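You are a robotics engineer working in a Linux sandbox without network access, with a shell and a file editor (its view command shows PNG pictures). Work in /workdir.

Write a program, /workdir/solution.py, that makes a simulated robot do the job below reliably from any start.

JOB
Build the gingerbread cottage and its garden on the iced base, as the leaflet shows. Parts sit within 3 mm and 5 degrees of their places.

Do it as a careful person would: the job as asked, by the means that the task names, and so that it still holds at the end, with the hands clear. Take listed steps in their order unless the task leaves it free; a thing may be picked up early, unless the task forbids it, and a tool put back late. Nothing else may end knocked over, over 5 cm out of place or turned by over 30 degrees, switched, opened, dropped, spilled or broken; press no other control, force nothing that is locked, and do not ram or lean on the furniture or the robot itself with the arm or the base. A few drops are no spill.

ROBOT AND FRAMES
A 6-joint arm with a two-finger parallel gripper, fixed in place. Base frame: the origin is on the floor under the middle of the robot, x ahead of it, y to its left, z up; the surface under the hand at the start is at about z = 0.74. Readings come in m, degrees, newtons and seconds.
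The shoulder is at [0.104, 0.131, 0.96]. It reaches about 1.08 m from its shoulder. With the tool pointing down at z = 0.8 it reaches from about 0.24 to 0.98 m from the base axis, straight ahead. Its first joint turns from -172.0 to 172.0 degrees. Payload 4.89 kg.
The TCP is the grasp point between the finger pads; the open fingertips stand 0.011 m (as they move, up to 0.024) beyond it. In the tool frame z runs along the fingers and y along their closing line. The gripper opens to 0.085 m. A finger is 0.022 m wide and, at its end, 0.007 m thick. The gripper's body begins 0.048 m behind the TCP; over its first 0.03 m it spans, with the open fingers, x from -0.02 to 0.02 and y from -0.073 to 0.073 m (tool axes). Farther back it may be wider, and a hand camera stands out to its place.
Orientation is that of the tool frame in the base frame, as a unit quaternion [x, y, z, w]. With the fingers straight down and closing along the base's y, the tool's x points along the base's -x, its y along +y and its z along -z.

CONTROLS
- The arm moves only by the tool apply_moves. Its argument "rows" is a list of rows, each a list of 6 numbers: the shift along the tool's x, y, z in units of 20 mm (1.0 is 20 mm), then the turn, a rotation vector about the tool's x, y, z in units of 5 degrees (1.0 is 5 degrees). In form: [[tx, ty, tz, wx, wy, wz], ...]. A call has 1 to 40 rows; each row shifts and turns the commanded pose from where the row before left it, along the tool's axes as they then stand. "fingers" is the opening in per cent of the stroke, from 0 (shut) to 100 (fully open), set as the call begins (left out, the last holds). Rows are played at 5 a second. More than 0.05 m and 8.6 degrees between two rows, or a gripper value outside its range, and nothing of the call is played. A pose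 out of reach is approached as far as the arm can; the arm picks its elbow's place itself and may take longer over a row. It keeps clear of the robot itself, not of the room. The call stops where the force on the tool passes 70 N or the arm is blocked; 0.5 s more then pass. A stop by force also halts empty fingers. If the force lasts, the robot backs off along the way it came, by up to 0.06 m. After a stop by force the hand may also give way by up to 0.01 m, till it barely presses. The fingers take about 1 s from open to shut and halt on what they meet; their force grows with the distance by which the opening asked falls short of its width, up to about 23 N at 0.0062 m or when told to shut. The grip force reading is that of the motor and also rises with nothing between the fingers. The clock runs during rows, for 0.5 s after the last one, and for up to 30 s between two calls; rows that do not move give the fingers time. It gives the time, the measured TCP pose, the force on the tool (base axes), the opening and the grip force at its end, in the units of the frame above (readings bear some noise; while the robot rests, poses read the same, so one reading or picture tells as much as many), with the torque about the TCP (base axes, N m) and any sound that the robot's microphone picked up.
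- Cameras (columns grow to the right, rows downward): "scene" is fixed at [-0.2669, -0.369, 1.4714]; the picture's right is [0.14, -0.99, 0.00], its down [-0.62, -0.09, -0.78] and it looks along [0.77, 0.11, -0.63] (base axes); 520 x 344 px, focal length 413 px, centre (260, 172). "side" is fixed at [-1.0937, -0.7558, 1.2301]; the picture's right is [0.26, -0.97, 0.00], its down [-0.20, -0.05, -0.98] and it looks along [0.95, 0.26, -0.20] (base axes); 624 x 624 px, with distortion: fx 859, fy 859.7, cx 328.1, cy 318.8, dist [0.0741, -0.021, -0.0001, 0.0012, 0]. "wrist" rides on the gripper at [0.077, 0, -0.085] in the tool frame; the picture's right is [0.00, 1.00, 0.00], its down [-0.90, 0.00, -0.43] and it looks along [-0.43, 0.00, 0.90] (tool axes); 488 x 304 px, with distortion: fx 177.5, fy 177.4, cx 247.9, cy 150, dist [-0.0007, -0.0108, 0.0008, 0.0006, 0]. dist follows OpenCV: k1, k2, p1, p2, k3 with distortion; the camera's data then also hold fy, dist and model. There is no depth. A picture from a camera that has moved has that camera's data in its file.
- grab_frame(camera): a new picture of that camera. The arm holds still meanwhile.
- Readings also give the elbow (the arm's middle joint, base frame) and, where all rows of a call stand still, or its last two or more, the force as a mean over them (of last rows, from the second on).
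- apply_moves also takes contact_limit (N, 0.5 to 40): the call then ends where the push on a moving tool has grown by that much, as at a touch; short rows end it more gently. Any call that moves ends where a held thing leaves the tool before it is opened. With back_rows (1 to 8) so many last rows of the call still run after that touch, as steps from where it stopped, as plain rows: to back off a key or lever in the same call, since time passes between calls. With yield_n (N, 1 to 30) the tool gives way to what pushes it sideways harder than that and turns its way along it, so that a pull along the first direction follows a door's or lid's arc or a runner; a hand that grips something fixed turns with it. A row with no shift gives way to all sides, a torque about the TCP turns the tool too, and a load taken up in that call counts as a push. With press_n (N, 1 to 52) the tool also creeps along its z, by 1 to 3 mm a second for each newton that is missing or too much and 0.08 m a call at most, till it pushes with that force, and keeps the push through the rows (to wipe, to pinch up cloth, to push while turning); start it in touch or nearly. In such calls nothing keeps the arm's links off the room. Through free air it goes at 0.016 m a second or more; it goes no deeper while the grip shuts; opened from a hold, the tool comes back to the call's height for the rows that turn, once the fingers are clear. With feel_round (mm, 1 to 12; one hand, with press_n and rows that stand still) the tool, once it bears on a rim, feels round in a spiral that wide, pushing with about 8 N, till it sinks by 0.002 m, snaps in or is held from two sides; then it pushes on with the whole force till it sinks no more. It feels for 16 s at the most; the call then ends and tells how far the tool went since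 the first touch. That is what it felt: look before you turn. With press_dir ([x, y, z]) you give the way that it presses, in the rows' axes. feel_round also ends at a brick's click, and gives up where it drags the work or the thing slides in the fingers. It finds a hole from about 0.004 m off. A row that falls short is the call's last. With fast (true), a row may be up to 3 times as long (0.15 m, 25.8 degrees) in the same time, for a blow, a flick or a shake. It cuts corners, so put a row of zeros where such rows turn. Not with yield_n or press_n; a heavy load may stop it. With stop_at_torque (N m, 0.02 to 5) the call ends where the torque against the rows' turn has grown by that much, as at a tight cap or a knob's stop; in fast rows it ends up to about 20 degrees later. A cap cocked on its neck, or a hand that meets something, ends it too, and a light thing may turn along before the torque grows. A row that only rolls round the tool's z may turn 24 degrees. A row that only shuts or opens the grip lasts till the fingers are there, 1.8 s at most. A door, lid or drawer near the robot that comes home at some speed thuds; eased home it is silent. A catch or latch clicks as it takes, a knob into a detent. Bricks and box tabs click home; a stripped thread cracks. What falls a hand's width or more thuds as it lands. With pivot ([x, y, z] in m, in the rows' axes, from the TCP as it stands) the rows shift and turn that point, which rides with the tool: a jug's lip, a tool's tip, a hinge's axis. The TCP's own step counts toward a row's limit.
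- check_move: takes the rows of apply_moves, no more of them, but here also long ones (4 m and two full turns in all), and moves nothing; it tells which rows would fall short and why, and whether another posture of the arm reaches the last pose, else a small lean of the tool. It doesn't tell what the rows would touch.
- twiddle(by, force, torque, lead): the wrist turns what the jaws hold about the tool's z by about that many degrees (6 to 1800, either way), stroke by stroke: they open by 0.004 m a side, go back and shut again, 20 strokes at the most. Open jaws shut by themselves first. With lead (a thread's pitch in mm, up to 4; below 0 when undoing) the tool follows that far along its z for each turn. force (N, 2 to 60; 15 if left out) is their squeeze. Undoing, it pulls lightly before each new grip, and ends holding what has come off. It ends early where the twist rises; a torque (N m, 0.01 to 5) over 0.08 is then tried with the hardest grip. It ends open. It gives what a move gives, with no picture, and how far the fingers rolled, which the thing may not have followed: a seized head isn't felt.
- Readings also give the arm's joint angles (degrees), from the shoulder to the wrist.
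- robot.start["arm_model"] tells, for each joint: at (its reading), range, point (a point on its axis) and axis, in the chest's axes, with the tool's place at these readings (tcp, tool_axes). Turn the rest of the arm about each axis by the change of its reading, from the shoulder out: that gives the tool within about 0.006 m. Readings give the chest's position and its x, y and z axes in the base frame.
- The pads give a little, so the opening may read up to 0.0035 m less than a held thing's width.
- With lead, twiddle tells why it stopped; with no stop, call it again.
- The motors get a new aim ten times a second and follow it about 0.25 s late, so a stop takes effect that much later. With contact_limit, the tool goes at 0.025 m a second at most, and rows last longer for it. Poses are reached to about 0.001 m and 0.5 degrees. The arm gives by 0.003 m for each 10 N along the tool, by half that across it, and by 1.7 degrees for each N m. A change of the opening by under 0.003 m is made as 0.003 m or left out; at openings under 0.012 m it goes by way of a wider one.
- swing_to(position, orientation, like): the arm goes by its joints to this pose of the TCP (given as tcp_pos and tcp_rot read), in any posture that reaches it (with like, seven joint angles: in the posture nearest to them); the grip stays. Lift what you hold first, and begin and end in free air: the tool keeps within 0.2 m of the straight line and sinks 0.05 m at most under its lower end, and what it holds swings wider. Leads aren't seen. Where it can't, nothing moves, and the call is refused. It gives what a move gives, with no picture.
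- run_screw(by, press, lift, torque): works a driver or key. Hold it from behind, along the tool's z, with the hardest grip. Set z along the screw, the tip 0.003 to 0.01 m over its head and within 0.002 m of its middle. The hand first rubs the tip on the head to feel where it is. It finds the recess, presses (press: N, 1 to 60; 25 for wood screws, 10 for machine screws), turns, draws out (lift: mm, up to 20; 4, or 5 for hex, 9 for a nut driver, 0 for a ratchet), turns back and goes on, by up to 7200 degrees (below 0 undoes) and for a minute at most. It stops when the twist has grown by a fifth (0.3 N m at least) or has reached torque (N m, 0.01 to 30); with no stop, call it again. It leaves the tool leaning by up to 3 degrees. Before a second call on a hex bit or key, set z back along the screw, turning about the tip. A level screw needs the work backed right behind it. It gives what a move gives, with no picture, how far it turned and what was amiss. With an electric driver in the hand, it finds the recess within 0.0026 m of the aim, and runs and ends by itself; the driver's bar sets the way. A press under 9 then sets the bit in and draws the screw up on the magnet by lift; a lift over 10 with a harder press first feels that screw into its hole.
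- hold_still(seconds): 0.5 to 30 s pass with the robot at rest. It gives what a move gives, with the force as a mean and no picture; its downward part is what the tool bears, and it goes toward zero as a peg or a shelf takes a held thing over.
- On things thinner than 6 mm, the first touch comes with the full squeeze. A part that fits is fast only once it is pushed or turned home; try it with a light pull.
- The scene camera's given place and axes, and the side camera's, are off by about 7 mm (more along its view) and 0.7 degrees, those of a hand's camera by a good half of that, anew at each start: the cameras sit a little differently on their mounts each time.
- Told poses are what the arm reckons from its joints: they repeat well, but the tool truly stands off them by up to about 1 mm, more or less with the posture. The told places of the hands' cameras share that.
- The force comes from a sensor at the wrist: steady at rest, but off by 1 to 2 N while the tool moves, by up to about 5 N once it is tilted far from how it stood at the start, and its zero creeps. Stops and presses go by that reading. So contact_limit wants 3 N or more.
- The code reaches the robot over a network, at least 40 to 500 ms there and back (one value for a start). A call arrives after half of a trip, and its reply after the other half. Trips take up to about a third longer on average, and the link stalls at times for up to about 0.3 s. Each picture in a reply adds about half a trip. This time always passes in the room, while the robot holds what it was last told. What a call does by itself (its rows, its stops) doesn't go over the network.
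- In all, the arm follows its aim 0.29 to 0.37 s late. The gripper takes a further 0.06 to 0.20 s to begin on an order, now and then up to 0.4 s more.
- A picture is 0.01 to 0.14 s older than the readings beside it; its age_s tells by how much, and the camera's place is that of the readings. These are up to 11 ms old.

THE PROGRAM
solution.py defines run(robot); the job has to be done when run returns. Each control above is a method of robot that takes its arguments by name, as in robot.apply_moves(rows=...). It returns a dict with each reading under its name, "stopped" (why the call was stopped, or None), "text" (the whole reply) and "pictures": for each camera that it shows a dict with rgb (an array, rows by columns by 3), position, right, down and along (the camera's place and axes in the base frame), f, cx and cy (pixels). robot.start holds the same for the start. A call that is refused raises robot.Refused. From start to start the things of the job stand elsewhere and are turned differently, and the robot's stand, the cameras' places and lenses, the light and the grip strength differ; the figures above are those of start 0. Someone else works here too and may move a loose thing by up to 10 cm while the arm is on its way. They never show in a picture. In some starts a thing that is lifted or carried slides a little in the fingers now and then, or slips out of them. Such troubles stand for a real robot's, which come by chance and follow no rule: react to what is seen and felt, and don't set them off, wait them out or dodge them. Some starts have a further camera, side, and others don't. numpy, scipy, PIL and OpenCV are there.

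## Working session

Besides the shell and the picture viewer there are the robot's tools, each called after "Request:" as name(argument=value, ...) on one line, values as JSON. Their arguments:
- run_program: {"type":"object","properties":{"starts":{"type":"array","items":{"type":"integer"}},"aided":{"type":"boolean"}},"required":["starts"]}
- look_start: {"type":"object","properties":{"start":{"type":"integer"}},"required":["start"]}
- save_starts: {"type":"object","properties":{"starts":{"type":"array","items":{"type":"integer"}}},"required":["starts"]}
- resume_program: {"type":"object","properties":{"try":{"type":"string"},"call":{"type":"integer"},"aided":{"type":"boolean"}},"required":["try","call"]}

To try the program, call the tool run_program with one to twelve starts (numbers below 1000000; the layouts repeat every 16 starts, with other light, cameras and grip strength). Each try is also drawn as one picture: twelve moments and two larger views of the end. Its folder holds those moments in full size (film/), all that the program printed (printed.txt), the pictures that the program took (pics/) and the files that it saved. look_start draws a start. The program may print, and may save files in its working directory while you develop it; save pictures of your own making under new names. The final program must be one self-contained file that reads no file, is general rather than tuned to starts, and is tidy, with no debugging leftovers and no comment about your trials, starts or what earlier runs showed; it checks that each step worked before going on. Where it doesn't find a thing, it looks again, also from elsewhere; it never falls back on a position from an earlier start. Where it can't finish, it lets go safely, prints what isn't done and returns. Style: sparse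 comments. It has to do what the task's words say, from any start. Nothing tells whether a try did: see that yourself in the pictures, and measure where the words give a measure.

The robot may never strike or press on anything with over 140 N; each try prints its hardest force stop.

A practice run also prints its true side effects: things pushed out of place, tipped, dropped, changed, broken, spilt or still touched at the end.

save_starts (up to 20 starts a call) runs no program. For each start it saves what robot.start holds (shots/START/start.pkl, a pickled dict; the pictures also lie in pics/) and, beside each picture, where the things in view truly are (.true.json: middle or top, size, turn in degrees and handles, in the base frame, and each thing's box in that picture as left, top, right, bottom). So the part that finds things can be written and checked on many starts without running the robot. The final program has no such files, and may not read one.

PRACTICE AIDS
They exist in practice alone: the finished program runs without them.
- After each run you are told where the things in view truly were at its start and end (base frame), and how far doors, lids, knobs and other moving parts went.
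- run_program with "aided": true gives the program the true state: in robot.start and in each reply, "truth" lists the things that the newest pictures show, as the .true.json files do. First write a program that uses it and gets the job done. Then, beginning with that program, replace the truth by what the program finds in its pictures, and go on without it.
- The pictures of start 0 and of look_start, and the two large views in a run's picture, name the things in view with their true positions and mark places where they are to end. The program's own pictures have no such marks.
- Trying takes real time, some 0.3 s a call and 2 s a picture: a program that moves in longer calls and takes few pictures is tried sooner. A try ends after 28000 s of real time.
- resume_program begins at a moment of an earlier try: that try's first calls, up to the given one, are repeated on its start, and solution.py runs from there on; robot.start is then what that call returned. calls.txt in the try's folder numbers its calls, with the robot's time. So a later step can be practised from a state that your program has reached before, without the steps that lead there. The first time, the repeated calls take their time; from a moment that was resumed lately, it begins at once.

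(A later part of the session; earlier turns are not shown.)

```bash
cd /workdir && cat build.sh && ./build.sh final && wc solution.py && python3 -c "import ast;ast.parse(open('solution.py').read())" && grep -n "dbg\|DEBUG\|truth\|open(" solution.py
```

```text
#!/bin/bash
cd /workdir
cat src/[0-9]*.py > core.py
if [ "$1" = final ]; then cp core.py solution.py; else cat core.py src/dbg.py $1 > solution.py; fi
python3 -c "import solution"
 1903 11082 90793 solution.py
```

```bash
cd /workdir && sed -n 1,520p solution.py
```

```text
"""Builds the gingerbread cottage and its garden. Lengths are in mm, angles in degrees.

The board frame has its origin on the board under the middle of the iced base, x toward the
garden, y toward the back of the cottage and z up.
"""
import contextlib
import copy
import itertools

import cv2
import numpy as np
from scipy.optimize import least_squares
from scipy.spatial.transform import Rotation

UP = np.array([0.0, 0.0, 1.0])


class Trouble(Exception):
    """A step did not work."""


class Slipped(Trouble):
    """The held part has left the fingers."""


# ---------------------------------------------------------------- poses

def frame(shift=(0, 0, 0), turn=(0, 0, 0)):
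    pose = np.eye(4)
    pose[:3, :3] = cv2.Rodrigues(np.radians(np.asarray(turn, float)))[0]
    pose[:3, 3] = shift
    return pose


def yawed(shift, yaw):
    return frame(shift, (0, 0, yaw))


def from_axes(origin, x, z):
    z = unit(z)
    y = unit(np.cross(z, x))
    pose = frame(origin)
    pose[:3, :3] = np.column_stack([np.cross(y, z), y, z])
    return pose


def levelled(pose):
    """The pose, rolled about its y till its x is level."""
    x = np.cross(pose[:3, 1], UP)
    return from_axes(pose[:3, 3], x, np.cross(x, pose[:3, 1]))


def inv(pose):
    back = np.eye(4)
    back[:3, :3] = pose[:3, :3].T
    back[:3, 3] = -pose[:3, :3].T @ pose[:3, 3]
    return back


def carry(pose, points):
    return np.asarray(points, float) @ pose[:3, :3].T + pose[:3, 3]


def turn_of(pose):
    return Rotation.from_matrix(pose[:3, :3]).as_rotvec(degrees=True)


def raised(pose, height):
    return frame(UP * height) @ pose


def unit(v):
    v = np.asarray(v, float)
    return v / np.maximum(np.linalg.norm(v, axis=-1, keepdims=True), 1e-9)


def gap(a, b):
    """Distance and angle between two poses."""
    return np.linalg.norm(a[:3, 3] - b[:3, 3]), np.linalg.norm(turn_of(inv(a) @ b))


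def angle(a, b):
    return np.degrees(np.arccos(np.clip(unit(a) @ unit(b), -1, 1)))


def span(reach, step):
    count = int(round(reach / step))
    return np.arange(-count, count + 1) * step


# ---------------------------------------------------------------- shapes

def line(a, b, spacing=2.0, inset=1.0):
    """Rows of point and tangent along a straight edge."""
    a, b = np.asarray(a, float), np.asarray(b, float)
    length = np.linalg.norm(b - a)
    if length < 3 * inset:
        return np.zeros((0, 6))
    at = np.linspace(inset, length - inset, max(2, int(length / spacing)))
    way = (b - a) / length
    return np.column_stack([a + at[:, None] * way, np.tile(way, (len(at), 1))])


def ring(centre, axis, radius, count):
    basis = from_axes(centre, np.roll(axis, 1) + (0.3, 0.5, 0.1), axis)[:3, :3]
    turn = np.linspace(0, 2 * np.pi, count, endpoint=False)
    out = np.column_stack([np.cos(turn), np.sin(turn), 0 * turn]) @ basis.T
    return np.column_stack([centre + radius * out, np.cross(basis[:, 2], out)])


class Prism:
    """An outline in x and z, drawn out along y."""
    GRAIN = 0.25

    def __init__(self, outline, half):
        self.outline, self.half = np.array(outline, float), half
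        low, high = self.outline.min(0), self.outline.max(0)
        self.low, self.high = np.array([low[0], -half, low[1]]), np.array([high[0], half, high[1]])
        self.middle = (self.low + self.high) / 2
        self.corner = low - 2
        filled = np.zeros(((high - low + 4) / self.GRAIN).astype(int)[::-1] + 1, np.uint8)
        cv2.fillPoly(filled, [np.round((self.outline - self.corner) / self.GRAIN).astype(np.int32)], 1)
        self.inside = cv2.erode(filled, np.ones((3, 3), np.uint8)) > 0
        self.outside = cv2.distanceTransform(1 - filled, cv2.DIST_L2, 5) * self.GRAIN
        rims = []
        for before, here, after in zip(np.roll(self.outline, 1, 0), self.outline, np.roll(self.outline, -1, 0)):
            rims += [line((here[0], y, here[1]), (after[0], y, after[1])) for y in (-half, half)]
            if unit(here - before) @ unit(after - here) < 0.6:
                rims.append(line((here[0], -half, here[1]), (here[0], half, here[1]), min(2.0, half / 5)))
        self.rims = np.vstack(rims)

    def edges(self, eye):
        return self.rims[~self.hides(self.rims[:, :3], eye)]

    def face(self, spacing):
        """Evenly spread points of the middle plane."""
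        xs, zs = (self.middle[k] + span(self.high[k] - self.middle[k] - spacing / 2, spacing) for k in (0, 2))
        points = np.array([(x, 0, z) for x in xs for z in zs])
        return points[self.inside[self.cell(points)]]

    def cell(self, points):
        index = np.round((points[..., ::2] - self.corner) / self.GRAIN).astype(int)
        index = np.clip(index, 0, np.array(self.inside.shape[::-1]) - 1)
        return index[..., 1], index[..., 0]

    def hides(self, points, eye):
        ray = eye - points
        ray = np.where(abs(ray) < 1e-6, 1e-6, ray)
        ends = np.stack([(self.low + 0.02 - points) / ray, (self.high - 0.02 - points) / ray])
        enter, leave = np.maximum(ends.min(0).max(1), 0), np.minimum(ends.max(0).min(1), 1)
        at = enter[:, None] + (leave - enter)[:, None] * np.linspace(0, 1, 40)
        samples = points[:, None] + at[..., None] * ray[:, None]
        return (leave > enter) & self.inside[self.cell(samples)].any(1)

    def distance(self, points):
        near = np.clip(points, self.low, self.high)
        return np.hypot(np.linalg.norm(points - near, axis=-1), self.outside[self.cell(near)])


def box(half_x, half_y, bottom, top):
    return Prism([(-half_x, bottom), (half_x, bottom), (half_x, top), (-half_x, top)], half_y)


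def biscuit(right_half):
    return Prism(right_half + [(-x, z) for x, z in right_half[::-1] if x], 3.5)


class Round:
    """Balls (centre, radius) and rods (end, end, radius); their edges depend on the view."""

    def __init__(self, balls=(), rods=()):
        self.balls = [(np.array(c, float), r) for c, r in balls]
        self.rods = [(np.array(a, float), np.array(b, float), r) for a, b, r in rods]

    def edges(self, eye):
        rims = []
        for centre, radius in self.balls:
            sine = radius / np.linalg.norm(eye - centre)
            way = unit(eye - centre)
            rims.append(ring(centre + way * radius * sine, way, radius * np.sqrt(1 - sine ** 2), 48))
        for a, b, radius in self.rods:
            way = unit(b - a)
            out = eye - a - way * ((eye - a) @ way)
            sine = radius / max(np.linalg.norm(out), radius)
            side = np.cross(way, unit(out)) * np.sqrt(1 - sine ** 2)
            for sign in (-1, 1):
                offset = radius * (unit(out) * sine + sign * side)
                rims.append(line(a + offset, b + offset))
            rims += [ring(end, way, radius, 20) for end in (a, b)]
        rims = np.vstack(rims)
        return rims[~self.hides(rims[:, :3], eye)]

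    def distance(self, points):
        apart = [np.linalg.norm(points - centre, axis=-1) - radius for centre, radius in self.balls]
        for a, b, radius in self.rods:
            way, length = unit(b - a), np.linalg.norm(b - a)
            along = (points - a) @ way
            across = np.linalg.norm(points - a - along[..., None] * way, axis=-1)
            apart.append(np.maximum(across - radius, abs(along - length / 2) - length / 2))
        return np.min(apart, axis=0)

    def hides(self, points, eye):
        samples = points[:, None] + unit(eye - points)[:, None] * np.arange(0.5, 90, 1.5)[:, None]
        return (self.distance(samples) < -0.2).any(1)


class Group:
    """A shape with attachments that hide things and take up room, but show no edges."""

    def __init__(self, main, *others):
        self.main, self.all = main, (main, *others)

    def edges(self, eye):
        rims = self.main.edges(eye)
        return rims[~self.hides(rims[:, :3], eye)]

    def hides(self, points, eye):
        return np.any([shape.hides(points, eye) for shape in self.all], axis=0)

    def distance(self, points):
        return np.min([shape.distance(points) for shape in self.all], axis=0)


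class Icing:
    """The edges of the base's white top; the white lies to the left of each tangent."""
    bright_left = True

    def __init__(self):
        rims = [line((-105, -95, ICING), (105, -95, ICING), 5), line((125, -75, ICING), (125, 75, ICING), 5),
                line((105, 95, ICING), (-105, 95, ICING), 5), line((-125, 75, ICING), (-125, -75, ICING), 5)]
        for cut in CUTS:
            cut = np.column_stack([cut, np.full(len(cut), ICING)])
            rims += [line(a, b, 3, 2) for a, b in zip(cut, np.roll(cut, -1, 0))]
        self.rims = np.vstack(rims + [ring(np.array([*HOLE, ICING]), -UP, 3.4, 12)])

    def edges(self, eye):
        return self.rims


TABLE = 740.0
BOARD_THICKNESS = 10.0
ICING = 18.0
SLOT_FLOOR = 8.0
HOUSE = np.array([-30.0, 5.0])
TREE = np.array([78.0, -35.0])
HOLE = np.array([82.0, 52.0])
CROSS_ARM = np.array([(-4.2, 4.2), (-4.2, 18.7), (4.2, 18.7)])
CUTS = [HOUSE + (x, 0) + np.array([(-4.2, -58.7), (-4.2, 58.7), (4.2, 58.7), (4.2, -58.7)]) for x in (-42, 42)]
CUTS.append(TREE + np.vstack([CROSS_ARM @ yawed((0, 0, 0), 90 * k)[:2, :2] for k in range(4)]))

BASE_TOP = Icing()
WALL = biscuit([(58, 0), (58, 66), (46.2, 66), (44.2, 64), (44.2, 36), (35.8, 36), (35.8, 64), (33.8, 66)])
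GABLE = biscuit([(37.8, 0), (37.8, 28), (46.2, 28), (46.2, 0), (60, 0), (60, 52), (70.5, 62.5), (63.5, 69.5),
                 (56, 62), (0, 118)])
TREE_SIDE = [(18, 0), (18, 12), (32, 12), (20, 38), (27, 38), (14.5, 60), (20, 60)]
NOTCHED_TREE = biscuit(TREE_SIDE + [(11.5, 82), (6.2, 82), (4.2, 80), (4.2, 40)])
POINTED_TREE = biscuit([(4.2, 42), (4.2, 0)] + TREE_SIDE + [(0, 104)])
GUMDROP = np.array([0.0, 0.0, 17.0])
ROOF = Group(box(38, 62, 0, 6), Round(balls=[(GUMDROP, 9)], rods=[((0, 0, 6), GUMDROP, 9)]))
STICK = Round(rods=[((0, -60, 0), (0, 60, 0), 6)])
STRIPE_PITCH = 15.0
BALL = Round(balls=[((0, 0, 0), 14.4)])
TIP = np.array([0.0, 0.0, -66.0])
LOLLIPOP = Round(balls=[((0, 0, 0), 14.4), (TIP + 1.2 * UP, 1.2)], rods=[((0, 0, -14), (0, 0, -61), 2.5)])
NIB = Group(Round(balls=[(2.5 * UP, 2.5)]), Round(rods=[(2.5 * UP, 60 * UP, 2.6)]))


# ---------------------------------------------------------------- the hand

CAMERA = frame((77, 0, -85), (0, -25.5, 0))


def fingertip(opening):
    """How far the fingertips stand beyond the TCP."""
    return np.sqrt(57.5 ** 2 - (opening / 2 - 5.7) ** 2) - 33.0


def finger_hulls(opening):
    """Corner points of the fingers' convex pieces, in the tool frame."""
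    tip, inner = fingertip(opening), opening / 2
    pieces = [[(11, inner, tip), (11, inner + 8, tip), (11, inner, tip - 38), (11, inner + 16, tip - 30)],
              [(14, inner + 1, tip - 38), (14, inner + 16, tip - 28), (14, inner + 33, tip - 48),
               (14, inner + 1, tip - 50)],
              [(20, inner + 3, tip - 48), (20, inner + 32, tip - 48), (20, 72, -70), (20, 7, -75)]]
    hulls = [np.array([(sx * x, side * y, z) for x, y, z in piece for sx in (-1, 1)])
             for piece in pieces for side in (-1, 1)]
    return hulls + [np.array(list(itertools.product((-20, 20), (-30, 30), (-48, -75))))]


# ---------------------------------------------------------------- pictures

RANDOM = np.random.default_rng(0)
DISC = cv2.getStructuringElement(cv2.MORPH_ELLIPSE, (5, 5))


class View:
    """A picture with its camera; mount corrects the camera's pose and tint its colours. tool is given for the hand's camera."""

    def __init__(self, picture, mount=np.eye(4), tool=None, opening=None, tint=1.0):
        axes = Rotation.from_matrix(np.column_stack([picture[k] for k in ('right', 'down', 'along')]))
        eye = np.array(picture['position']) * 1000 if tool is None else carry(tool, CAMERA[:3, 3])
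        self.told = frame(eye, axes.as_rotvec(degrees=True))
        self.pose, self.tool = self.told @ mount, tool
        self.focal = np.array([picture['f'], picture.get('fy', picture['f'])])
        self.centre = np.array([picture['cx'], picture['cy']]) - 0.5
        self.dist = np.array(picture.get('dist', np.zeros(5)), float)
        self.take((picture['rgb'] * tint).astype(np.float32))
        self.free = np.zeros(self.rgb.shape[:2], np.uint8)
        self.free[3:-3, 3:-3] = 1
        if tool is not None:
            for hull in finger_hulls(opening):
                pixels = np.round(self.project(carry(tool, hull))).astype(np.int32)
                cv2.fillConvexPoly(self.free, cv2.convexHull(pixels), 0)
            self.free = cv2.erode(self.free, np.ones((5, 5), np.uint8))

    def take(self, rgb):
        self.rgb, soft = rgb, cv2.GaussianBlur(rgb, (0, 0), 0.5)
        self.level = cv2.GaussianBlur(rgb.mean(2), (0, 0), 2.5) + 25
        self.slopes = [cv2.Scharr(soft, cv2.CV_32F, *way) / 32 for way in ((1, 0), (0, 1))]

    def unpiped(self):
        """This view without its thin white lines."""
        view = copy.copy(self)
        view.take(cv2.morphologyEx(self.rgb, cv2.MORPH_OPEN, DISC))
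        return view

    @property
    def eye(self):
        return self.pose[:3, 3]

    def project(self, points, pose=None):
        local = carry(inv(self.pose if pose is None else pose), points)
        depth = np.maximum(local[..., 2], 1.0)
        x, y = local[..., 0] / depth, local[..., 1] / depth
        k1, k2, p1, p2, k3 = self.dist
        r2 = np.minimum(x * x + y * y, 3.6)
        radial = 1 + r2 * (k1 + r2 * (k2 + r2 * k3))
        bent = np.stack([x * radial + 2 * p1 * x * y + p2 * (r2 + 2 * x * x),
                         y * radial + p1 * (r2 + 2 * y * y) + 2 * p2 * x * y], -1)
        return np.clip(bent * self.focal + self.centre, -5000, 5000)

    def ray(self, pixel):
        matrix = np.array([[self.focal[0], 0, self.centre[0]], [0, self.focal[1], self.centre[1]], [0, 0, 1]])
        x, y = cv2.undistortPoints(np.array([[pixel]], float), matrix, self.dist)[0, 0]
        return unit(self.pose[:3, :3] @ (x, y, 1))

    def at_height(self, pixel, height):
        ray = self.ray(pixel)
        return self.eye + ray * (height - self.eye[2]) / min(ray[2], -0.05)

    @staticmethod
    def sample(image, pixels, how=cv2.INTER_LINEAR):
        grid = pixels.reshape(-1, pixels.shape[-2], 2).astype(np.float32)
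        return cv2.remap(image, grid, None, how).reshape(pixels.shape[:-1] + image.shape[2:])

    def shows(self, pixels):
        return self.sample(self.free, pixels, cv2.INTER_NEAREST) > 0

    def colours(self, points):
        """Colours at these points, and where they are in plain view."""
        pixels = self.project(points)
        return self.sample(self.rgb, pixels), self.shows(pixels)

    def contrast(self, pixels, normals, signed=False, how=cv2.INTER_LINEAR):
        """Colour change across an edge; signed, it counts only a rise of brightness."""
        change = sum(self.sample(self.slopes[k], pixels, how) * normals[..., k, None] for k in (0, 1))
        return np.maximum(change[..., 1], 0) if signed else np.sqrt((change ** 2).mean(-1))

    def visible_edges(self, shape, pose, others):
        rims = shape.edges(carry(inv(pose), self.eye))
        points = carry(pose, rims[:, :3])
        if not len(points):
            return rims
        keep = self.shows(self.project(points))
        for other, where in others:
            back = inv(where)
            keep &= ~other.hides(carry(back, points), carry(back, self.eye))
        return rims[keep]

    def outline(self, points, tangents):
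        """Pixels of edge points and the normals there, to the left of the tangents."""
        pixels = self.project(points)
        way = unit(self.project(points + 0.1 * tangents) - pixels)
        return pixels, way[..., ::-1] * (1, -1)

    def match(self, shape, pose, others, reach):
        """Model points, with the nearest clear edge in the picture for each."""
        rims = self.visible_edges(shape, pose, others)
        if not len(rims):
            return np.zeros((0, 3)), np.zeros((0, 2)), np.zeros((0, 2)), np.zeros(0)
        pixels, normals = self.outline(carry(pose, rims[:, :3]), rims[:, 3:] @ pose[:3, :3].T)
        offsets = span(reach + 0.25, 0.25)
        profile = self.contrast(pixels[:, None] + offsets[:, None] * normals[:, None], normals[:, None],
                                getattr(shape, 'bright_left', False), cv2.INTER_CUBIC)
        left, middle, right = profile[:, :-2], profile[:, 1:-1], profile[:, 2:]
        peaks = middle * (middle > left) * (middle >= right)
        best = (peaks * np.exp(-(offsets[1:-1] / reach) ** 2)).argmax(1)
        left, middle, right, peak = (a[np.arange(len(best)), best] for a in (left, middle, right, peaks))
        offset = offsets[1 + best] + 0.125 * (right - left) / np.maximum(2 * middle - left - right, 1e-3) * (peak > 0)
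        strength = peak / self.sample(self.level, pixels)
        return rims[:, :3], pixels + offset[:, None] * normals, normals, np.clip((strength - 0.015) / 0.06, 0, 1)


def search(views, shape, poses, others=()):
    """The one of these poses whose edges lie best on the pictures' edges."""
    poses = np.array(poses)
    middle = poses[len(poses) // 2]
    score = np.zeros(len(poses))
    for view in views:
        rims = view.visible_edges(shape, middle, others)
        rims = rims[::max(1, len(rims) // 200)]
        for first in range(0, len(poses) if len(rims) else 0, 2000):
            turns = poses[first:first + 2000, :3, :3].transpose(0, 2, 1)
            points = rims[:, :3] @ turns + poses[first:first + 2000, None, :3, 3]
            pixels, normals = view.outline(points, rims[:, 3:] @ turns)
            strength = view.contrast(pixels, normals, getattr(shape, 'bright_left', False))
            strength = strength / (view.sample(view.level, pixels) + 1) * view.shows(pixels)
            score[first:first + 2000] += (strength / (strength + 0.06)).sum(1)
    return poses[score.argmax()]


def around(pose, **spans):
    """Poses near this one; x, y, z shift along its axes and rx, ry, rz turn about them."""
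    steps = [span(*spans[key]) if key in spans else [0.0] for key in ('x', 'y', 'z', 'rx', 'ry', 'rz')]
    steps = np.array(list(itertools.product(*steps)))
    moves = np.tile(np.eye(4), (len(steps), 1, 1))
    moves[:, :3, 3] = steps[:, :3]
    moves[:, :3, :3] = Rotation.from_rotvec(steps[:, 3:], degrees=True).as_matrix()
    return pose @ moves


def jitter(count, shift, turn):
    moves = np.tile(np.eye(4), (count, 1, 1))
    moves[:, :3, 3] = RANDOM.normal(0, shift, (count, 3))
    moves[:, :3, :3] = Rotation.from_rotvec(RANDOM.normal(0, turn, (count, 3)), degrees=True).as_matrix()
    return moves


def refine(views, shape, pose, doubt, others=(), reaches=(3, 2, 1.5, 1.5), pivot=None):
    """Fits the pose to the edges. Gives the pose and the share of edges that it explains."""
    doubt, pivot = np.array(doubt, float), pose if pivot is None else pivot
    free = doubt > 0
    values = np.zeros(free.sum())

    def moved(values):
        step = np.zeros(6)
        step[free] = values
        return pivot @ frame(step[:3], step[3:]) @ inv(pivot) @ pose

    for reach in reaches:
        matches = [view.match(shape, moved(values), others, reach) for view in views]
        weight = np.concatenate([m[3] for m in matches])
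        if weight.sum() < 8:
            return pose, 0.0

        def misses(values):
            now = moved(values)
            return np.concatenate([((view.project(carry(now, points)) - found) * normals).sum(1)
                                   for view, (points, found, normals, _) in zip(views, matches)])

        for _ in range(4):
            miss = misses(values)
            slope = np.column_stack([(misses(values + step) - miss) / 0.01 for step in 0.01 * np.eye(len(values))])
            trust = weight / (1 + (miss / (0.25 * reach)) ** 2) ** 2
            normal = slope.T @ (slope * trust[:, None]) + np.diag(doubt[free] ** -2)
            values = values - np.linalg.solve(normal, slope.T @ (trust * miss) + values * doubt[free] ** -2)
    return moved(values), float(np.mean((weight > 0.2) & (abs(misses(values)) < 0.8)))


def spot_base(view, height, centre, reach, grain):
    """Matches the base's pattern in the picture as seen from above. Gives a score and the board's pose."""
    grid = np.stack(np.meshgrid(span(reach, grain), span(reach, grain)), -1) + centre
    colours, seen = view.colours(np.dstack([grid, np.full(grid.shape[:2], height + ICING)]))
    if seen.sum() < 100:
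        return -1.0, None
    white = np.log(colours.min(2) + 20)
    white[~seen] = np.median(white[seen])
    pattern = np.full((341, 341), -0.5, np.float32)
    cv2.rectangle(pattern, (170 - 105, 170 - 75), (170 + 105, 170 + 75), 0.0, 40)
    cv2.rectangle(pattern, (170 - 105, 170 - 75), (170 + 105, 170 + 75), 0.0, -1)
    cv2.fillPoly(pattern, [np.round(cut + 170).astype(np.int32) for cut in CUTS], -1.2)
    pattern = cv2.GaussianBlur(pattern, (0, 0), grain / 2)
    used = np.zeros_like(pattern)
    used[170 - 110:170 + 111, 170 - 140:170 + 141] = 1
    steps = span(180, grain)
    local = np.stack(np.meshgrid(steps, steps), -1)
    best = (-1.0, None)
    for yaw in range(0, 360, 3):
        pixels = local @ yawed((0, 0, 0), yaw)[:2, :2] + 170
        scores = cv2.matchTemplate(white, View.sample(pattern, pixels), cv2.TM_CCOEFF_NORMED,
                                   mask=View.sample(used, pixels, cv2.INTER_NEAREST))
        scores[~(abs(scores) <= 1)] = -1
        row, column = np.unravel_index(scores.argmax(), scores.shape)
        if scores[row, column] > best[0]:
            place = grid[row + len(steps) // 2, column + len(steps) // 2]
            best = (float(scores[row, column]), yawed((*place, height), yaw))
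    return best


def is_red(rgb):
    red, green, blue = np.moveaxis(rgb + 4, -1, 0)
    return (red > 1.9 * green) & (blue > 0.72 * green) & (red > 60)


def is_orange(rgb):
    red, green, blue = np.moveaxis(rgb + 4, -1, 0)
    return (blue < 0.3 * red) & (green > 0.36 * red) & (green < 0.8 * red) & (red > 0.55 * np.percentile(red, 70))


def is_brown(rgb):
    red, green, blue = np.moveaxis(rgb + 4, -1, 0)
    return (green > 0.36 * red) & (green < 0.7 * red) & (blue < 0.8 * green) & (blue < 0.5 * red)


def is_green(rgb):
    red, green, blue = np.moveaxis(rgb + 4, -1, 0)
    return (green > 1.25 * red) & (green > 1.4 * blue)


def patch(view, test, known):
```

Request:
run_program(starts=[100,101,102,103,104,105,106,107,108,109,110,111])

```text
start 100: the program ran to its end; ended at 717 s after 351 calls; force stops 0; side effects: none; picture: runs/051_start100/film.png
truly, at the start (base frame, m): gingerbread wall middle [0.739, -0.032, 0.783], turned -135.0 degrees; gingerbread wall middle [0.788, -0.081, 0.783], turned -135.0 degrees; door gable middle [0.841, -0.134, 0.809], turned -135.0 degrees; window gable middle [0.887, -0.18, 0.809], turned -135.0 degrees; gingerbread roof middle [0.364, -0.421, 0.763], turned -45.0 degrees; gingerbread roof middle [0.435, -0.491, 0.763], turned -45.0 degrees; striped candy stick middle [0.318, -0.537, 0.77], turned -135.0 degrees; notched tree biscuit middle [0.513, -0.548, 0.791], turned -135.0 degrees; pointed tree biscuit middle [0.442, -0.619, 0.802], turned -135.0 degrees; orange lollipop middle [0.827, -0.078, 0.76], turned -46.0 degrees
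truly, at the end (base frame, m): gingerbread wall middle [0.653, -0.267, 0.791], turned 135.0 degrees; gingerbread wall middle [0.593, -0.327, 0.791], turned 135.0 degrees; door gable middle [0.595, -0.268, 0.827], turned -135.0 degrees; window gable middle [0.652, -0.325, 0.827], turned -135.0 degrees; gingerbread roof middle [0.649, -0.269, 0.867], turned 45.0 degrees; gingerbread roof middle [0.597, -0.323, 0.867], turned -135.0 degrees; striped candy stick middle [0.623, -0.296, 0.892], turned -135.0 degrees; notched tree biscuit middle [0.518, -0.345, 0.799], turned -135.0 degrees; pointed tree biscuit middle [0.518, -0.345, 0.81], turned 136.0 degrees; orange lollipop middle [0.576, -0.409, 0.798], turned -43.0 degrees; iced cottage base middle [0.597, -0.315, 0.759], turned -135.0 degrees; grey biscuit board middle [0.597, -0.315, 0.755], turned -135.0 degrees; cottage leaflet middle [0.95, -0.44, 0.873], turned -116.0 degrees
door gable: it is no longer there
The cottage and its garden are built.

start 101: the program ran to its end; ended at 654 s after 294 calls; force stops 0; side effects: none; picture: runs/051_start101/film.png
truly, at the start (base frame, m): gingerbread wall middle [0.704, -0.138, 0.783], turned -135.0 degrees; gingerbread wall middle [0.753, -0.188, 0.783], turned -135.0 degrees; door gable middle [0.803, -0.237, 0.809], turned -135.0 degrees; window gable middle [0.852, -0.287, 0.809], turned -135.0 degrees; gingerbread roof middle [0.329, -0.527, 0.763], turned -45.0 degrees; gingerbread roof middle [0.399, -0.598, 0.763], turned -45.0 degrees; striped candy stick middle [0.283, -0.644, 0.77], turned -135.0 degrees; notched tree biscuit middle [0.477, -0.654, 0.791], turned -135.0 degrees; pointed tree biscuit middle [0.406, -0.725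, 0.802], turned -135.0 degrees; orange lollipop middle [0.546, -0.215, 0.756], turned 75.0 degrees
truly, at the end (base frame, m): gingerbread wall middle [0.617, -0.373, 0.791], turned 135.0 degrees; gingerbread wall middle [0.558, -0.433, 0.791], turned 135.0 degrees; door gable middle [0.56, -0.375, 0.827], turned -135.0 degrees; window gable middle [0.616, -0.431, 0.827], turned -135.0 degrees; gingerbread roof middle [0.614, -0.376, 0.867], turned 45.0 degrees; gingerbread roof middle [0.561, -0.429, 0.867], turned -135.0 degrees; striped candy stick middle [0.588, -0.402, 0.892], turned -135.0 degrees; notched tree biscuit middle [0.483, -0.451, 0.799], turned -135.0 degrees; pointed tree biscuit middle [0.482, -0.451, 0.81], turned 135.0 degrees; orange lollipop middle [0.54, -0.515, 0.798], turned 103.0 degrees; iced cottage base middle [0.562, -0.421, 0.759], turned -135.0 degrees; grey biscuit board middle [0.562, -0.421, 0.755], turned -135.0 degrees; sauce pump jar middle [0.64, -0.499, 0.514], turned -135.0 degrees
The cottage and its garden are built.

start 102: the program ran to its end; ended at 942 s after 437 calls; force stops 0; side effects: none; picture: runs/051_start102/film.png
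truly, at the start (base frame, m): gingerbread wall middle [0.668, -0.103, 0.783], turned -135.0 degrees; gingerbread wall middle [0.718, -0.152, 0.783], turned -135.0 degrees; door gable middle [0.767, -0.202, 0.809], turned -135.0 degrees; window gable middle [0.817, -0.251, 0.809], turned -135.0 degrees; gingerbread roof middle [0.279, -0.473, 0.763], turned 107.0 degrees; gingerbread roof middle [0.188, -0.631, 0.763], turned -134.0 degrees; striped candy stick middle [0.247, -0.608, 0.77], turned -135.0 degrees; notched tree biscuit middle [0.442, -0.619, 0.791], turned -135.0 degrees; pointed tree biscuit middle [0.371, -0.689, 0.802], turned -135.0 degrees; orange lollipop middle [0.687, -0.418, 0.758], turned -102.0 degrees; iced cottage base middle [0.527, -0.385, 0.759], turned -135.0 degrees
truly, at the end (base frame, m): gingerbread wall middle [0.581, -0.338, 0.791], turned 135.0 degrees; gingerbread wall middle [0.521, -0.397, 0.791], turned 135.0 degrees; door gable middle [0.523, -0.339, 0.827], turned 45.0 degrees; window gable middle [0.58, -0.395, 0.827], turned -134.0 degrees; gingerbread roof middle [0.578, -0.34, 0.867], turned -135.0 degrees; gingerbread roof middle [0.525, -0.394, 0.867], turned -135.0 degrees; striped candy stick middle [0.552, -0.368, 0.892], turned -135.0 degrees; notched tree biscuit middle [0.447, -0.415, 0.799], turned -134.0 degrees; pointed tree biscuit middle [0.447, -0.415, 0.81], turned 136.0 degrees; orange lollipop middle [0.506, -0.479, 0.798], turned 121.0 degrees; iced cottage base middle [0.527, -0.385, 0.759], turned -135.0 degrees; grey biscuit board middle [0.527, -0.385, 0.755], turned -135.0 degrees
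door gable: it slipped out of the fingers
The cottage and its garden are built.

start 103: the program ran to its end; ended at 800 s after 360 calls; force stops 0; side effects: none; picture: runs/051_start103/film.png
truly, at the start (base frame, m): gingerbread wall middle [0.633, 0.003, 0.783], turned -135.0 degrees; gingerbread wall middle [0.682, -0.046, 0.783], turned -135.0 degrees; door gable middle [0.732, -0.096, 0.809], turned -135.0 degrees; window gable middle [0.781, -0.145, 0.809], turned -135.0 degrees; gingerbread roof middle [0.258, -0.385, 0.763], turned -45.0 degrees; gingerbread roof middle [0.329, -0.456, 0.763], turned -45.0 degrees; striped candy stick middle [0.212, -0.502, 0.77], turned -135.0 degrees; notched tree biscuit middle [0.406, -0.513, 0.791], turned -135.0 degrees; pointed tree biscuit middle [0.336, -0.583, 0.802], turned -135.0 degrees; orange lollipop middle [0.739, -0.249, 0.756], turned -112.0 degrees; iced cottage base middle [0.491, -0.279, 0.759], turned -135.0 degrees; grey biscuit board middle [0.491, -0.279, 0.755], turned -135.0 degrees
truly, at the end (base frame, m): gingerbread wall middle [0.546, -0.231, 0.791], turned 135.0 degrees; gingerbread wall middle [0.486, -0.291, 0.791], turned 135.0 degrees; door gable middle [0.488, -0.232, 0.827], turned -135.0 degrees; window gable middle [0.545, -0.289, 0.827], turned -135.0 degrees; gingerbread roof middle [0.545, -0.236, 0.867], turned 45.0 degrees; gingerbread roof middle [0.49, -0.288, 0.867], turned -135.0 degrees; striped candy stick middle [0.517, -0.261, 0.892], turned -135.0 degrees; notched tree biscuit middle [0.412, -0.309, 0.799], turned -135.0 degrees; pointed tree biscuit middle [0.412, -0.31, 0.81], turned 134.0 degrees; orange lollipop middle [0.47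, -0.375, 0.798], turned 97.0 degrees; iced cottage base middle [0.491, -0.279, 0.759], turned -135.0 degrees; grey biscuit board middle [0.491, -0.279, 0.755], turned -135.0 degrees; cottage leaflet middle [0.865, -0.396, 0.873], turned -147.0 degrees
The cottage and its garden are built.

start 104: the program ran to its end; ended at 744 s after 317 calls; force stops 0; side effects: none; picture: runs/051_start104/film.png
truly, at the start (base frame, m): gingerbread wall middle [0.633, -0.138, 0.783], turned -135.0 degrees; gingerbread wall middle [0.682, -0.188, 0.783], turned -135.0 degrees; door gable middle [0.732, -0.237, 0.809], turned -135.0 degrees; window gable middle [0.781, -0.287, 0.809], turned -135.0 degrees; gingerbread roof middle [0.258, -0.527, 0.763], turned -45.0 degrees; gingerbread roof middle [0.329, -0.598, 0.763], turned -45.0 degrees; striped candy stick middle [0.212, -0.644, 0.77], turned -135.0 degrees; notched tree biscuit middle [0.406, -0.654, 0.791], turned -135.0 degrees; pointed tree biscuit middle [0.336, -0.725, 0.802], turned -135.0 degrees; orange lollipop middle [0.688, -0.359, 0.76], turned 62.0 degrees; iced cottage base middle [0.491, -0.421, 0.759], turned -135.0 degrees; grey biscuit board middle [0.491, -0.421, 0.755], turned -135.0 degrees
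truly, at the end (base frame, m): gingerbread wall middle [0.546, -0.374, 0.791], turned 135.0 degrees; gingerbread wall middle [0.486, -0.433, 0.791], turned 135.0 degrees; door gable middle [0.488, -0.376, 0.827], turned -135.0 degrees; window gable middle [0.544, -0.433, 0.827], turned -135.0 degrees; gingerbread roof middle [0.542, -0.377, 0.867], turned 45.0 degrees; gingerbread roof middle [0.489, -0.431, 0.867], turned -135.0 degrees; striped candy stick middle [0.516, -0.405, 0.892], turned -135.0 degrees; notched tree biscuit middle [0.412, -0.451, 0.799], turned -135.0 degrees; pointed tree biscuit middle [0.412, -0.451, 0.81], turned 135.0 degrees; orange lollipop middle [0.471, -0.516, 0.798], turned -67.0 degrees; iced cottage base middle [0.491, -0.421, 0.759], turned -135.0 degrees; grey biscuit board middle [0.491, -0.421, 0.755], turned -135.0 degrees
The cottage and its garden are built.

start 105: the program ran to its end; ended at 687 s after 339 calls; force stops 0; side effects: none; picture: runs/051_start105/film.png
truly, at the start (base frame, m): gingerbread wall middle [0.704, -0.067, 0.783], turned -135.0 degrees; gingerbread wall middle [0.753, -0.117, 0.783], turned -135.0 degrees; door gable middle [0.803, -0.166, 0.809], turned -135.0 degrees; window gable middle [0.852, -0.216, 0.809], turned -135.0 degrees; gingerbread roof middle [0.329, -0.456, 0.763], turned -45.0 degrees; gingerbread roof middle [0.4, -0.527, 0.763], turned -45.0 degrees; striped candy stick middle [0.283, -0.573, 0.77], turned -135.0 degrees; notched tree biscuit middle [0.477, -0.583, 0.791], turned -135.0 degrees; pointed tree biscuit middle [0.407, -0.654, 0.802], turned -135.0 degrees; orange lollipop middle [0.735, -0.242, 0.76], turned -150.0 degrees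; iced cottage base middle [0.562, -0.35, 0.759], turned -135.0 degrees; grey biscuit board middle [0.562, -0.35, 0.755], turned -135.0 degrees
truly, at the end (base frame, m): gingerbread wall middle [0.617, -0.302, 0.791], turned 135.0 degrees; gingerbread wall middle [0.558, -0.362, 0.791], turned 135.0 degrees; door gable middle [0.56, -0.304, 0.827], turned -135.0 degrees; window gable middle [0.616, -0.36, 0.827], turned -135.0 degrees; gingerbread roof middle [0.615, -0.306, 0.867], turned 45.0 degrees; gingerbread roof middle [0.561, -0.358, 0.867], turned -135.0 degrees; striped candy stick middle [0.588, -0.332, 0.892], turned -135.0 degrees; notched tree biscuit middle [0.483, -0.38, 0.799], turned -135.0 degrees; pointed tree biscuit middle [0.483, -0.381, 0.81], turned 135.0 degrees; orange lollipop middle [0.54, -0.444, 0.798], turned 150.0 degrees; iced cottage base middle [0.562, -0.35, 0.759], turned -135.0 degrees; grey biscuit board middle [0.562, -0.35, 0.755], turned -135.0 degrees; cottage leaflet middle [0.88, -0.439, 0.873], turned -140.0 degrees
The cottage and its garden are built.

start 106: the program ran to its end; ended at 568 s after 280 calls; force stops 0; side effects: none; picture: runs/051_start106/film.png
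truly, at the start (base frame, m): gingerbread wall middle [0.739, -0.103, 0.783], turned -135.0 degrees; gingerbread wall middle [0.788, -0.152, 0.783], turned -135.0 degrees; door gable middle [0.838, -0.202, 0.809], turned -135.0 degrees; window gable middle [0.887, -0.251, 0.809], turned -135.0 degrees; gingerbread roof middle [0.364, -0.491, 0.763], turned -45.0 degrees; gingerbread roof middle [0.435, -0.562, 0.763], turned -45.0 degrees; striped candy stick middle [0.318, -0.608, 0.77], turned -135.0 degrees; notched tree biscuit middle [0.513, -0.619, 0.791], turned -135.0 degrees; pointed tree biscuit middle [0.442, -0.689, 0.802], turned -135.0 degrees; orange lollipop middle [0.746, -0.023, 0.754], turned -172.0 degrees
truly, at the end (base frame, m): gingerbread wall middle [0.652, -0.338, 0.791], turned 135.0 degrees; gingerbread wall middle [0.593, -0.397, 0.791], turned 135.0 degrees; door gable middle [0.594, -0.339, 0.827], turned -135.0 degrees; window gable middle [0.651, -0.396, 0.827], turned -135.0 degrees; gingerbread roof middle [0.649, -0.341, 0.867], turned 45.0 degrees; gingerbread roof middle [0.596, -0.394, 0.867], turned -135.0 degrees; striped candy stick middle [0.622, -0.366, 0.892], turned -135.0 degrees; notched tree biscuit middle [0.517, -0.415, 0.799], turned -135.0 degrees; pointed tree biscuit middle [0.517, -0.416, 0.81], turned 135.0 degrees; orange lollipop middle [0.576, -0.48, 0.798], turned 77.0 degrees; iced cottage base middle [0.597, -0.385, 0.759], turned -135.0 degrees; grey biscuit board middle [0.597, -0.385, 0.755], turned -135.0 degrees
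The cottage and its garden are built.

start 107: the program ran to its end; ended at 618 s after 286 calls; force stops 0; side effects: none; picture: runs/051_start107/film.png
truly, at the start (base frame, m): gingerbread wall middle [0.704, -0.067, 0.783], turned -135.0 degrees; gingerbread wall middle [0.753, -0.117, 0.783], turned -135.0 degrees; door gable middle [0.803, -0.166, 0.809], turned -135.0 degrees; window gable middle [0.852, -0.216, 0.809], turned -135.0 degrees; gingerbread roof middle [0.299, -0.452, 0.763], turned 103.0 degrees; gingerbread roof middle [0.4, -0.527, 0.763], turned -45.0 degrees; striped candy stick middle [0.283, -0.573, 0.77], turned -135.0 degrees; notched tree biscuit middle [0.477, -0.583, 0.791], turned -135.0 degrees; pointed tree biscuit middle [0.407, -0.654, 0.802], turned -135.0 degrees; orange lollipop middle [0.669, -0.227, 0.76], turned 104.0 degrees; iced cottage base middle [0.562, -0.35, 0.759], turned -135.0 degrees; grey biscuit board middle [0.562, -0.35, 0.755], turned -135.0 degrees
truly, at the end (base frame, m): gingerbread wall middle [0.617, -0.303, 0.791], turned 135.0 degrees; gingerbread wall middle [0.557, -0.362, 0.791], turned 135.0 degrees; door gable middle [0.559, -0.303, 0.827], turned -135.0 degrees; window gable middle [0.616, -0.36, 0.827], turned -135.0 degrees; gingerbread roof middle [0.615, -0.306, 0.867], turned -135.0 degrees; gingerbread roof middle [0.561, -0.359, 0.867], turned -135.0 degrees; striped candy stick middle [0.587, -0.331, 0.892], turned -135.0 degrees; notched tree biscuit middle [0.482, -0.38, 0.799], turned -135.0 degrees; pointed tree biscuit middle [0.482, -0.38, 0.81], turned 135.0 degrees; orange lollipop middle [0.541, -0.445, 0.798], turned -18.0 degrees; iced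 cottage base middle [0.562, -0.35, 0.759], turned -135.0 degrees; grey biscuit board middle [0.562, -0.35, 0.755], turned -135.0 degrees
The cottage and its garden are built.

start 108: the program ran to its end; ended at 583 s after 294 calls; force stops 0; side effects: none; picture: runs/051_start108/film.png
truly, at the start (base frame, m): gingerbread wall middle [0.598, -0.103, 0.783], turned -135.0 degrees; gingerbread wall middle [0.647, -0.152, 0.783], turned -135.0 degrees; door gable middle [0.697, -0.202, 0.809], turned -135.0 degrees; window gable middle [0.746, -0.251, 0.809], turned -135.0 degrees; gingerbread roof middle [0.223, -0.491, 0.763], turned -45.0 degrees; gingerbread roof middle [0.293, -0.562, 0.763], turned -45.0 degrees; striped candy stick middle [0.177, -0.608, 0.77], turned -135.0 degrees; notched tree biscuit middle [0.371, -0.619, 0.791], turned -135.0 degrees; pointed tree biscuit middle [0.301, -0.689, 0.802], turned -135.0 degrees; orange lollipop middle [0.827, -0.231, 0.756], turned 159.0 degrees; iced cottage base middle [0.456, -0.385, 0.759], turned -135.0 degrees; grey biscuit board middle [0.456, -0.385, 0.755], turned -135.0 degrees
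truly, at the end (base frame, m): gingerbread wall middle [0.511, -0.338, 0.791], turned 135.0 degrees; gingerbread wall middle [0.451, -0.398, 0.791], turned 135.0 degrees; door gable middle [0.452, -0.34, 0.827], turned -134.0 degrees; window gable middle [0.51, -0.397, 0.827], turned -135.0 degrees; gingerbread roof middle [0.508, -0.341, 0.867], turned 45.0 degrees; gingerbread roof middle [0.454, -0.395, 0.867], turned -134.0 degrees; striped candy stick middle [0.482, -0.368, 0.892], turned -135.0 degrees; notched tree biscuit middle [0.377, -0.416, 0.799], turned -135.0 degrees; pointed tree biscuit middle [0.377, -0.416, 0.81], turned 136.0 degrees; orange lollipop middle [0.435, -0.481, 0.798], turned 95.0 degrees; iced cottage base middle [0.456, -0.385, 0.759], turned -135.0 degrees; grey biscuit board middle [0.456, -0.385, 0.755], turned -135.0 degrees
The cottage and its garden are built.

start 109: the program ran to its end; ended at 572 s after 280 calls; force stops 0; side effects: none; picture: runs/051_start109/film.png
truly, at the start (base frame, m): gingerbread wall middle [0.598, -0.032, 0.783], turned -135.0 degrees; gingerbread wall middle [0.647, -0.081, 0.783], turned -135.0 degrees; door gable middle [0.697, -0.131, 0.809], turned -135.0 degrees; window gable middle [0.746, -0.18, 0.809], turned -135.0 degrees; gingerbread roof middle [0.223, -0.421, 0.763], turned -45.0 degrees; gingerbread roof middle [0.293, -0.491, 0.763], turned -45.0 degrees; striped candy stick middle [0.177, -0.537, 0.77], turned -135.0 degrees; notched tree biscuit middle [0.371, -0.548, 0.791], turned -135.0 degrees; pointed tree biscuit middle [0.301, -0.619, 0.802], turned -135.0 degrees; orange lollipop middle [0.365, -0.187, 0.756], turned 2.0 degrees; iced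 cottage base middle [0.456, -0.315, 0.759], turned -135.0 degrees; grey biscuit board middle [0.456, -0.315, 0.755], turned -135.0 degrees
truly, at the end (base frame, m): gingerbread wall middle [0.51, -0.268, 0.791], turned 135.0 degrees; gingerbread wall middle [0.451, -0.327, 0.791], turned 135.0 degrees; door gable middle [0.452, -0.269, 0.827], turned -135.0 degrees; window gable middle [0.509, -0.326, 0.827], turned -135.0 degrees; gingerbread roof middle [0.506, -0.271, 0.867], turned 45.0 degrees; gingerbread roof middle [0.454, -0.324, 0.867], turned -135.0 degrees; striped candy stick middle [0.48, -0.297, 0.892], turned -135.0 degrees; notched tree biscuit middle [0.376, -0.345, 0.799], turned -134.0 degrees; pointed tree biscuit middle [0.375, -0.345, 0.81], turned 136.0 degrees; orange lollipop middle [0.434, -0.409, 0.798], turned 142.0 degrees; iced cottage base middle [0.456, -0.315, 0.759], turned -135.0 degrees; grey biscuit board middle [0.456, -0.315, 0.755], turned -135.0 degrees
The cottage and its garden are built.

start 110: the program ran to its end; ended at 717 s after 301 calls; force stops 0; side effects: none; picture: runs/051_start110/film.png
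truly, at the start (base frame, m): gingerbread wall middle [0.704, -0.138, 0.783], turned -135.0 degrees; gingerbread wall middle [0.753, -0.188, 0.783], turned -135.0 degrees; door gable middle [0.803, -0.237, 0.809], turned -135.0 degrees; window gable middle [0.852, -0.287, 0.809], turned -135.0 degrees; gingerbread roof middle [0.329, -0.527, 0.763], turned -45.0 degrees; gingerbread roof middle [0.4, -0.608, 0.763], turned -50.0 degrees; striped candy stick middle [0.283, -0.644, 0.77], turned -135.0 degrees; notched tree biscuit middle [0.477, -0.654, 0.791], turned -135.0 degrees; pointed tree biscuit middle [0.406, -0.725, 0.802], turned -135.0 degrees; orange lollipop middle [0.729, -0.474, 0.754], turned 112.0 degrees; iced cottage base middle [0.562, -0.421, 0.759], turned -135.0 degrees; grey biscuit board middle [0.562, -0.421, 0.755], turned -135.0 degrees
truly, at the end (base frame, m): gingerbread wall middle [0.617, -0.373, 0.791], turned 135.0 degrees; gingerbread wall middle [0.558, -0.433, 0.791], turned 135.0 degrees; door gable middle [0.559, -0.374, 0.827], turned -135.0 degrees; window gable middle [0.616, -0.432, 0.827], turned -135.0 degrees; gingerbread roof middle [0.615, -0.377, 0.867], turned 44.0 degrees; gingerbread roof middle [0.56, -0.429, 0.867], turned -135.0 degrees; striped candy stick middle [0.588, -0.403, 0.892], turned -135.0 degrees; notched tree biscuit middle [0.482, -0.451, 0.799], turned -135.0 degrees; pointed tree biscuit middle [0.482, -0.451, 0.81], turned 135.0 degrees; orange lollipop middle [0.54, -0.517, 0.798], turned -154.0 degrees; iced cottage base middle [0.562, -0.421, 0.759], turned -135.0 degrees; grey biscuit board middle [0.562, -0.421, 0.755], turned -135.0 degrees
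The cottage and its garden are built.

start 111: the program ran to its end; ended at 1112 s after 469 calls; force stops 0; side effects: none; picture: runs/051_start111/film.png
truly, at the start (base frame, m): gingerbread wall middle [0.739, -0.173, 0.783], turned -135.0 degrees; gingerbread wall middle [0.788, -0.223, 0.783], turned -135.0 degrees; door gable middle [0.838, -0.272, 0.809], turned -135.0 degrees; window gable middle [0.887, -0.322, 0.809], turned -135.0 degrees; gingerbread roof middle [0.364, -0.562, 0.763], turned -45.0 degrees; gingerbread roof middle [0.435, -0.633, 0.763], turned -45.0 degrees; striped candy stick middle [0.318, -0.679, 0.77], turned -135.0 degrees; notched tree biscuit middle [0.513, -0.689, 0.791], turned -135.0 degrees; pointed tree biscuit middle [0.442, -0.76, 0.802], turned -135.0 degrees; orange lollipop middle [0.866, -0.165, 0.76], turned 62.0 degrees; iced cottage base middle [0.598, -0.456, 0.759], turned -135.0 degrees; grey biscuit board middle [0.598, -0.456, 0.755], turned -135.0 degrees
truly, at the end (base frame, m): gingerbread wall middle [0.652, -0.409, 0.791], turned 135.0 degrees; gingerbread wall middle [0.593, -0.468, 0.791], turned 135.0 degrees; door gable middle [0.594, -0.41, 0.827], turned -135.0 degrees; window gable middle [0.652, -0.467, 0.827], turned 45.0 degrees; gingerbread roof middle [0.65, -0.412, 0.867], turned 45.0 degrees; gingerbread roof middle [0.596, -0.465, 0.867], turned -135.0 degrees; striped candy stick middle [0.622, -0.437, 0.892], turned -134.0 degrees; notched tree biscuit middle [0.518, -0.486, 0.799], turned -135.0 degrees; pointed tree biscuit middle [0.518, -0.486, 0.81], turned 135.0 degrees; orange lollipop middle [0.578, -0.551, 0.798], turned 90.0 degrees; iced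 cottage base middle [0.597, -0.456, 0.759], turned -135.0 degrees; grey biscuit board middle [0.597, -0.456, 0.755], turned -135.0 degrees
window gable: it slipped out of the fingers
The cottage and its garden are built.
```

```bash
cd /workdir && ls runs/051_start102 && cat tmp/ev.py && cat runs/051_start102/printed.txt | head
```

```text
calls.txt
film
film.png
pics
printed.txt
solution.py
import sys,glob,pickle,numpy as np
sys.path.insert(0,'/workdir')
c=np.sqrt(.5); R=np.array([[-c,-c],[c,-c]])
NOM={'wall':[(-72,5,41),(12,5,41)],'window':[(-30,45,77)],'door':[(-30,-35,77)],'roof':[(-67.3,5,117.05),(7.3,5,117.05)],'stick':[(-30,5,142.5)],'notched':[(78,-35,49)],'pointed':[(78,-35,60)],'lollipop':[(82,52,48.3)]}
def snap(v,o): return o+35.355*round((v-o)/35.355)
def ev(things):
    base=[t for t in things if 'iced' in t['name']][0]['centre']
    b=np.array([snap(base[0]*1000,526.8),snap(base[1]*1000,-314.6)])
    out={}
    for t in things:
        for k,ps in NOM.items():
            if k in t['name']:
                p=np.array(t['centre'])*1000; p=np.r_[R@(p[:2]-b),p[2]-750]
                i=int(np.argmin([np.linalg.norm(p-q) for q in ps])); out[k[:4]+('LR'[i] if len(ps)>1 else '')]=(p-ps[i],t.get('tilt',0),t['yaw'])
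    return out
if __name__=='__main__':
    allo={}
    for d in sorted(sum([glob.glob('/workdir/runs/%s*'%a) for a in sys.argv[1:]],[])):
        L=pickle.load(open(d+'/log.pkl','rb')); last={}
        for ts in L['truth'][-8:]:
            if ts and any('iced' in t['name'] for t in ts): last.update(ev(ts))
        print(d.split('/')[-1],' '.join('%s %.1f%s'%(k,np.linalg.norm(v[0]),'/%d'%v[1] if k=='loll' else '') for k,v in sorted(last.items())))
        for k,v in last.items():
            if np.linalg.norm(v[0])<5: allo.setdefault(k,[]).append(v[0])
    for k,v in sorted(allo.items()): print(k,np.round(np.mean(v,0),1),np.round(np.std(v,0),1))
door gable: it slipped out of the fingers
The cottage and its garden are built.
```

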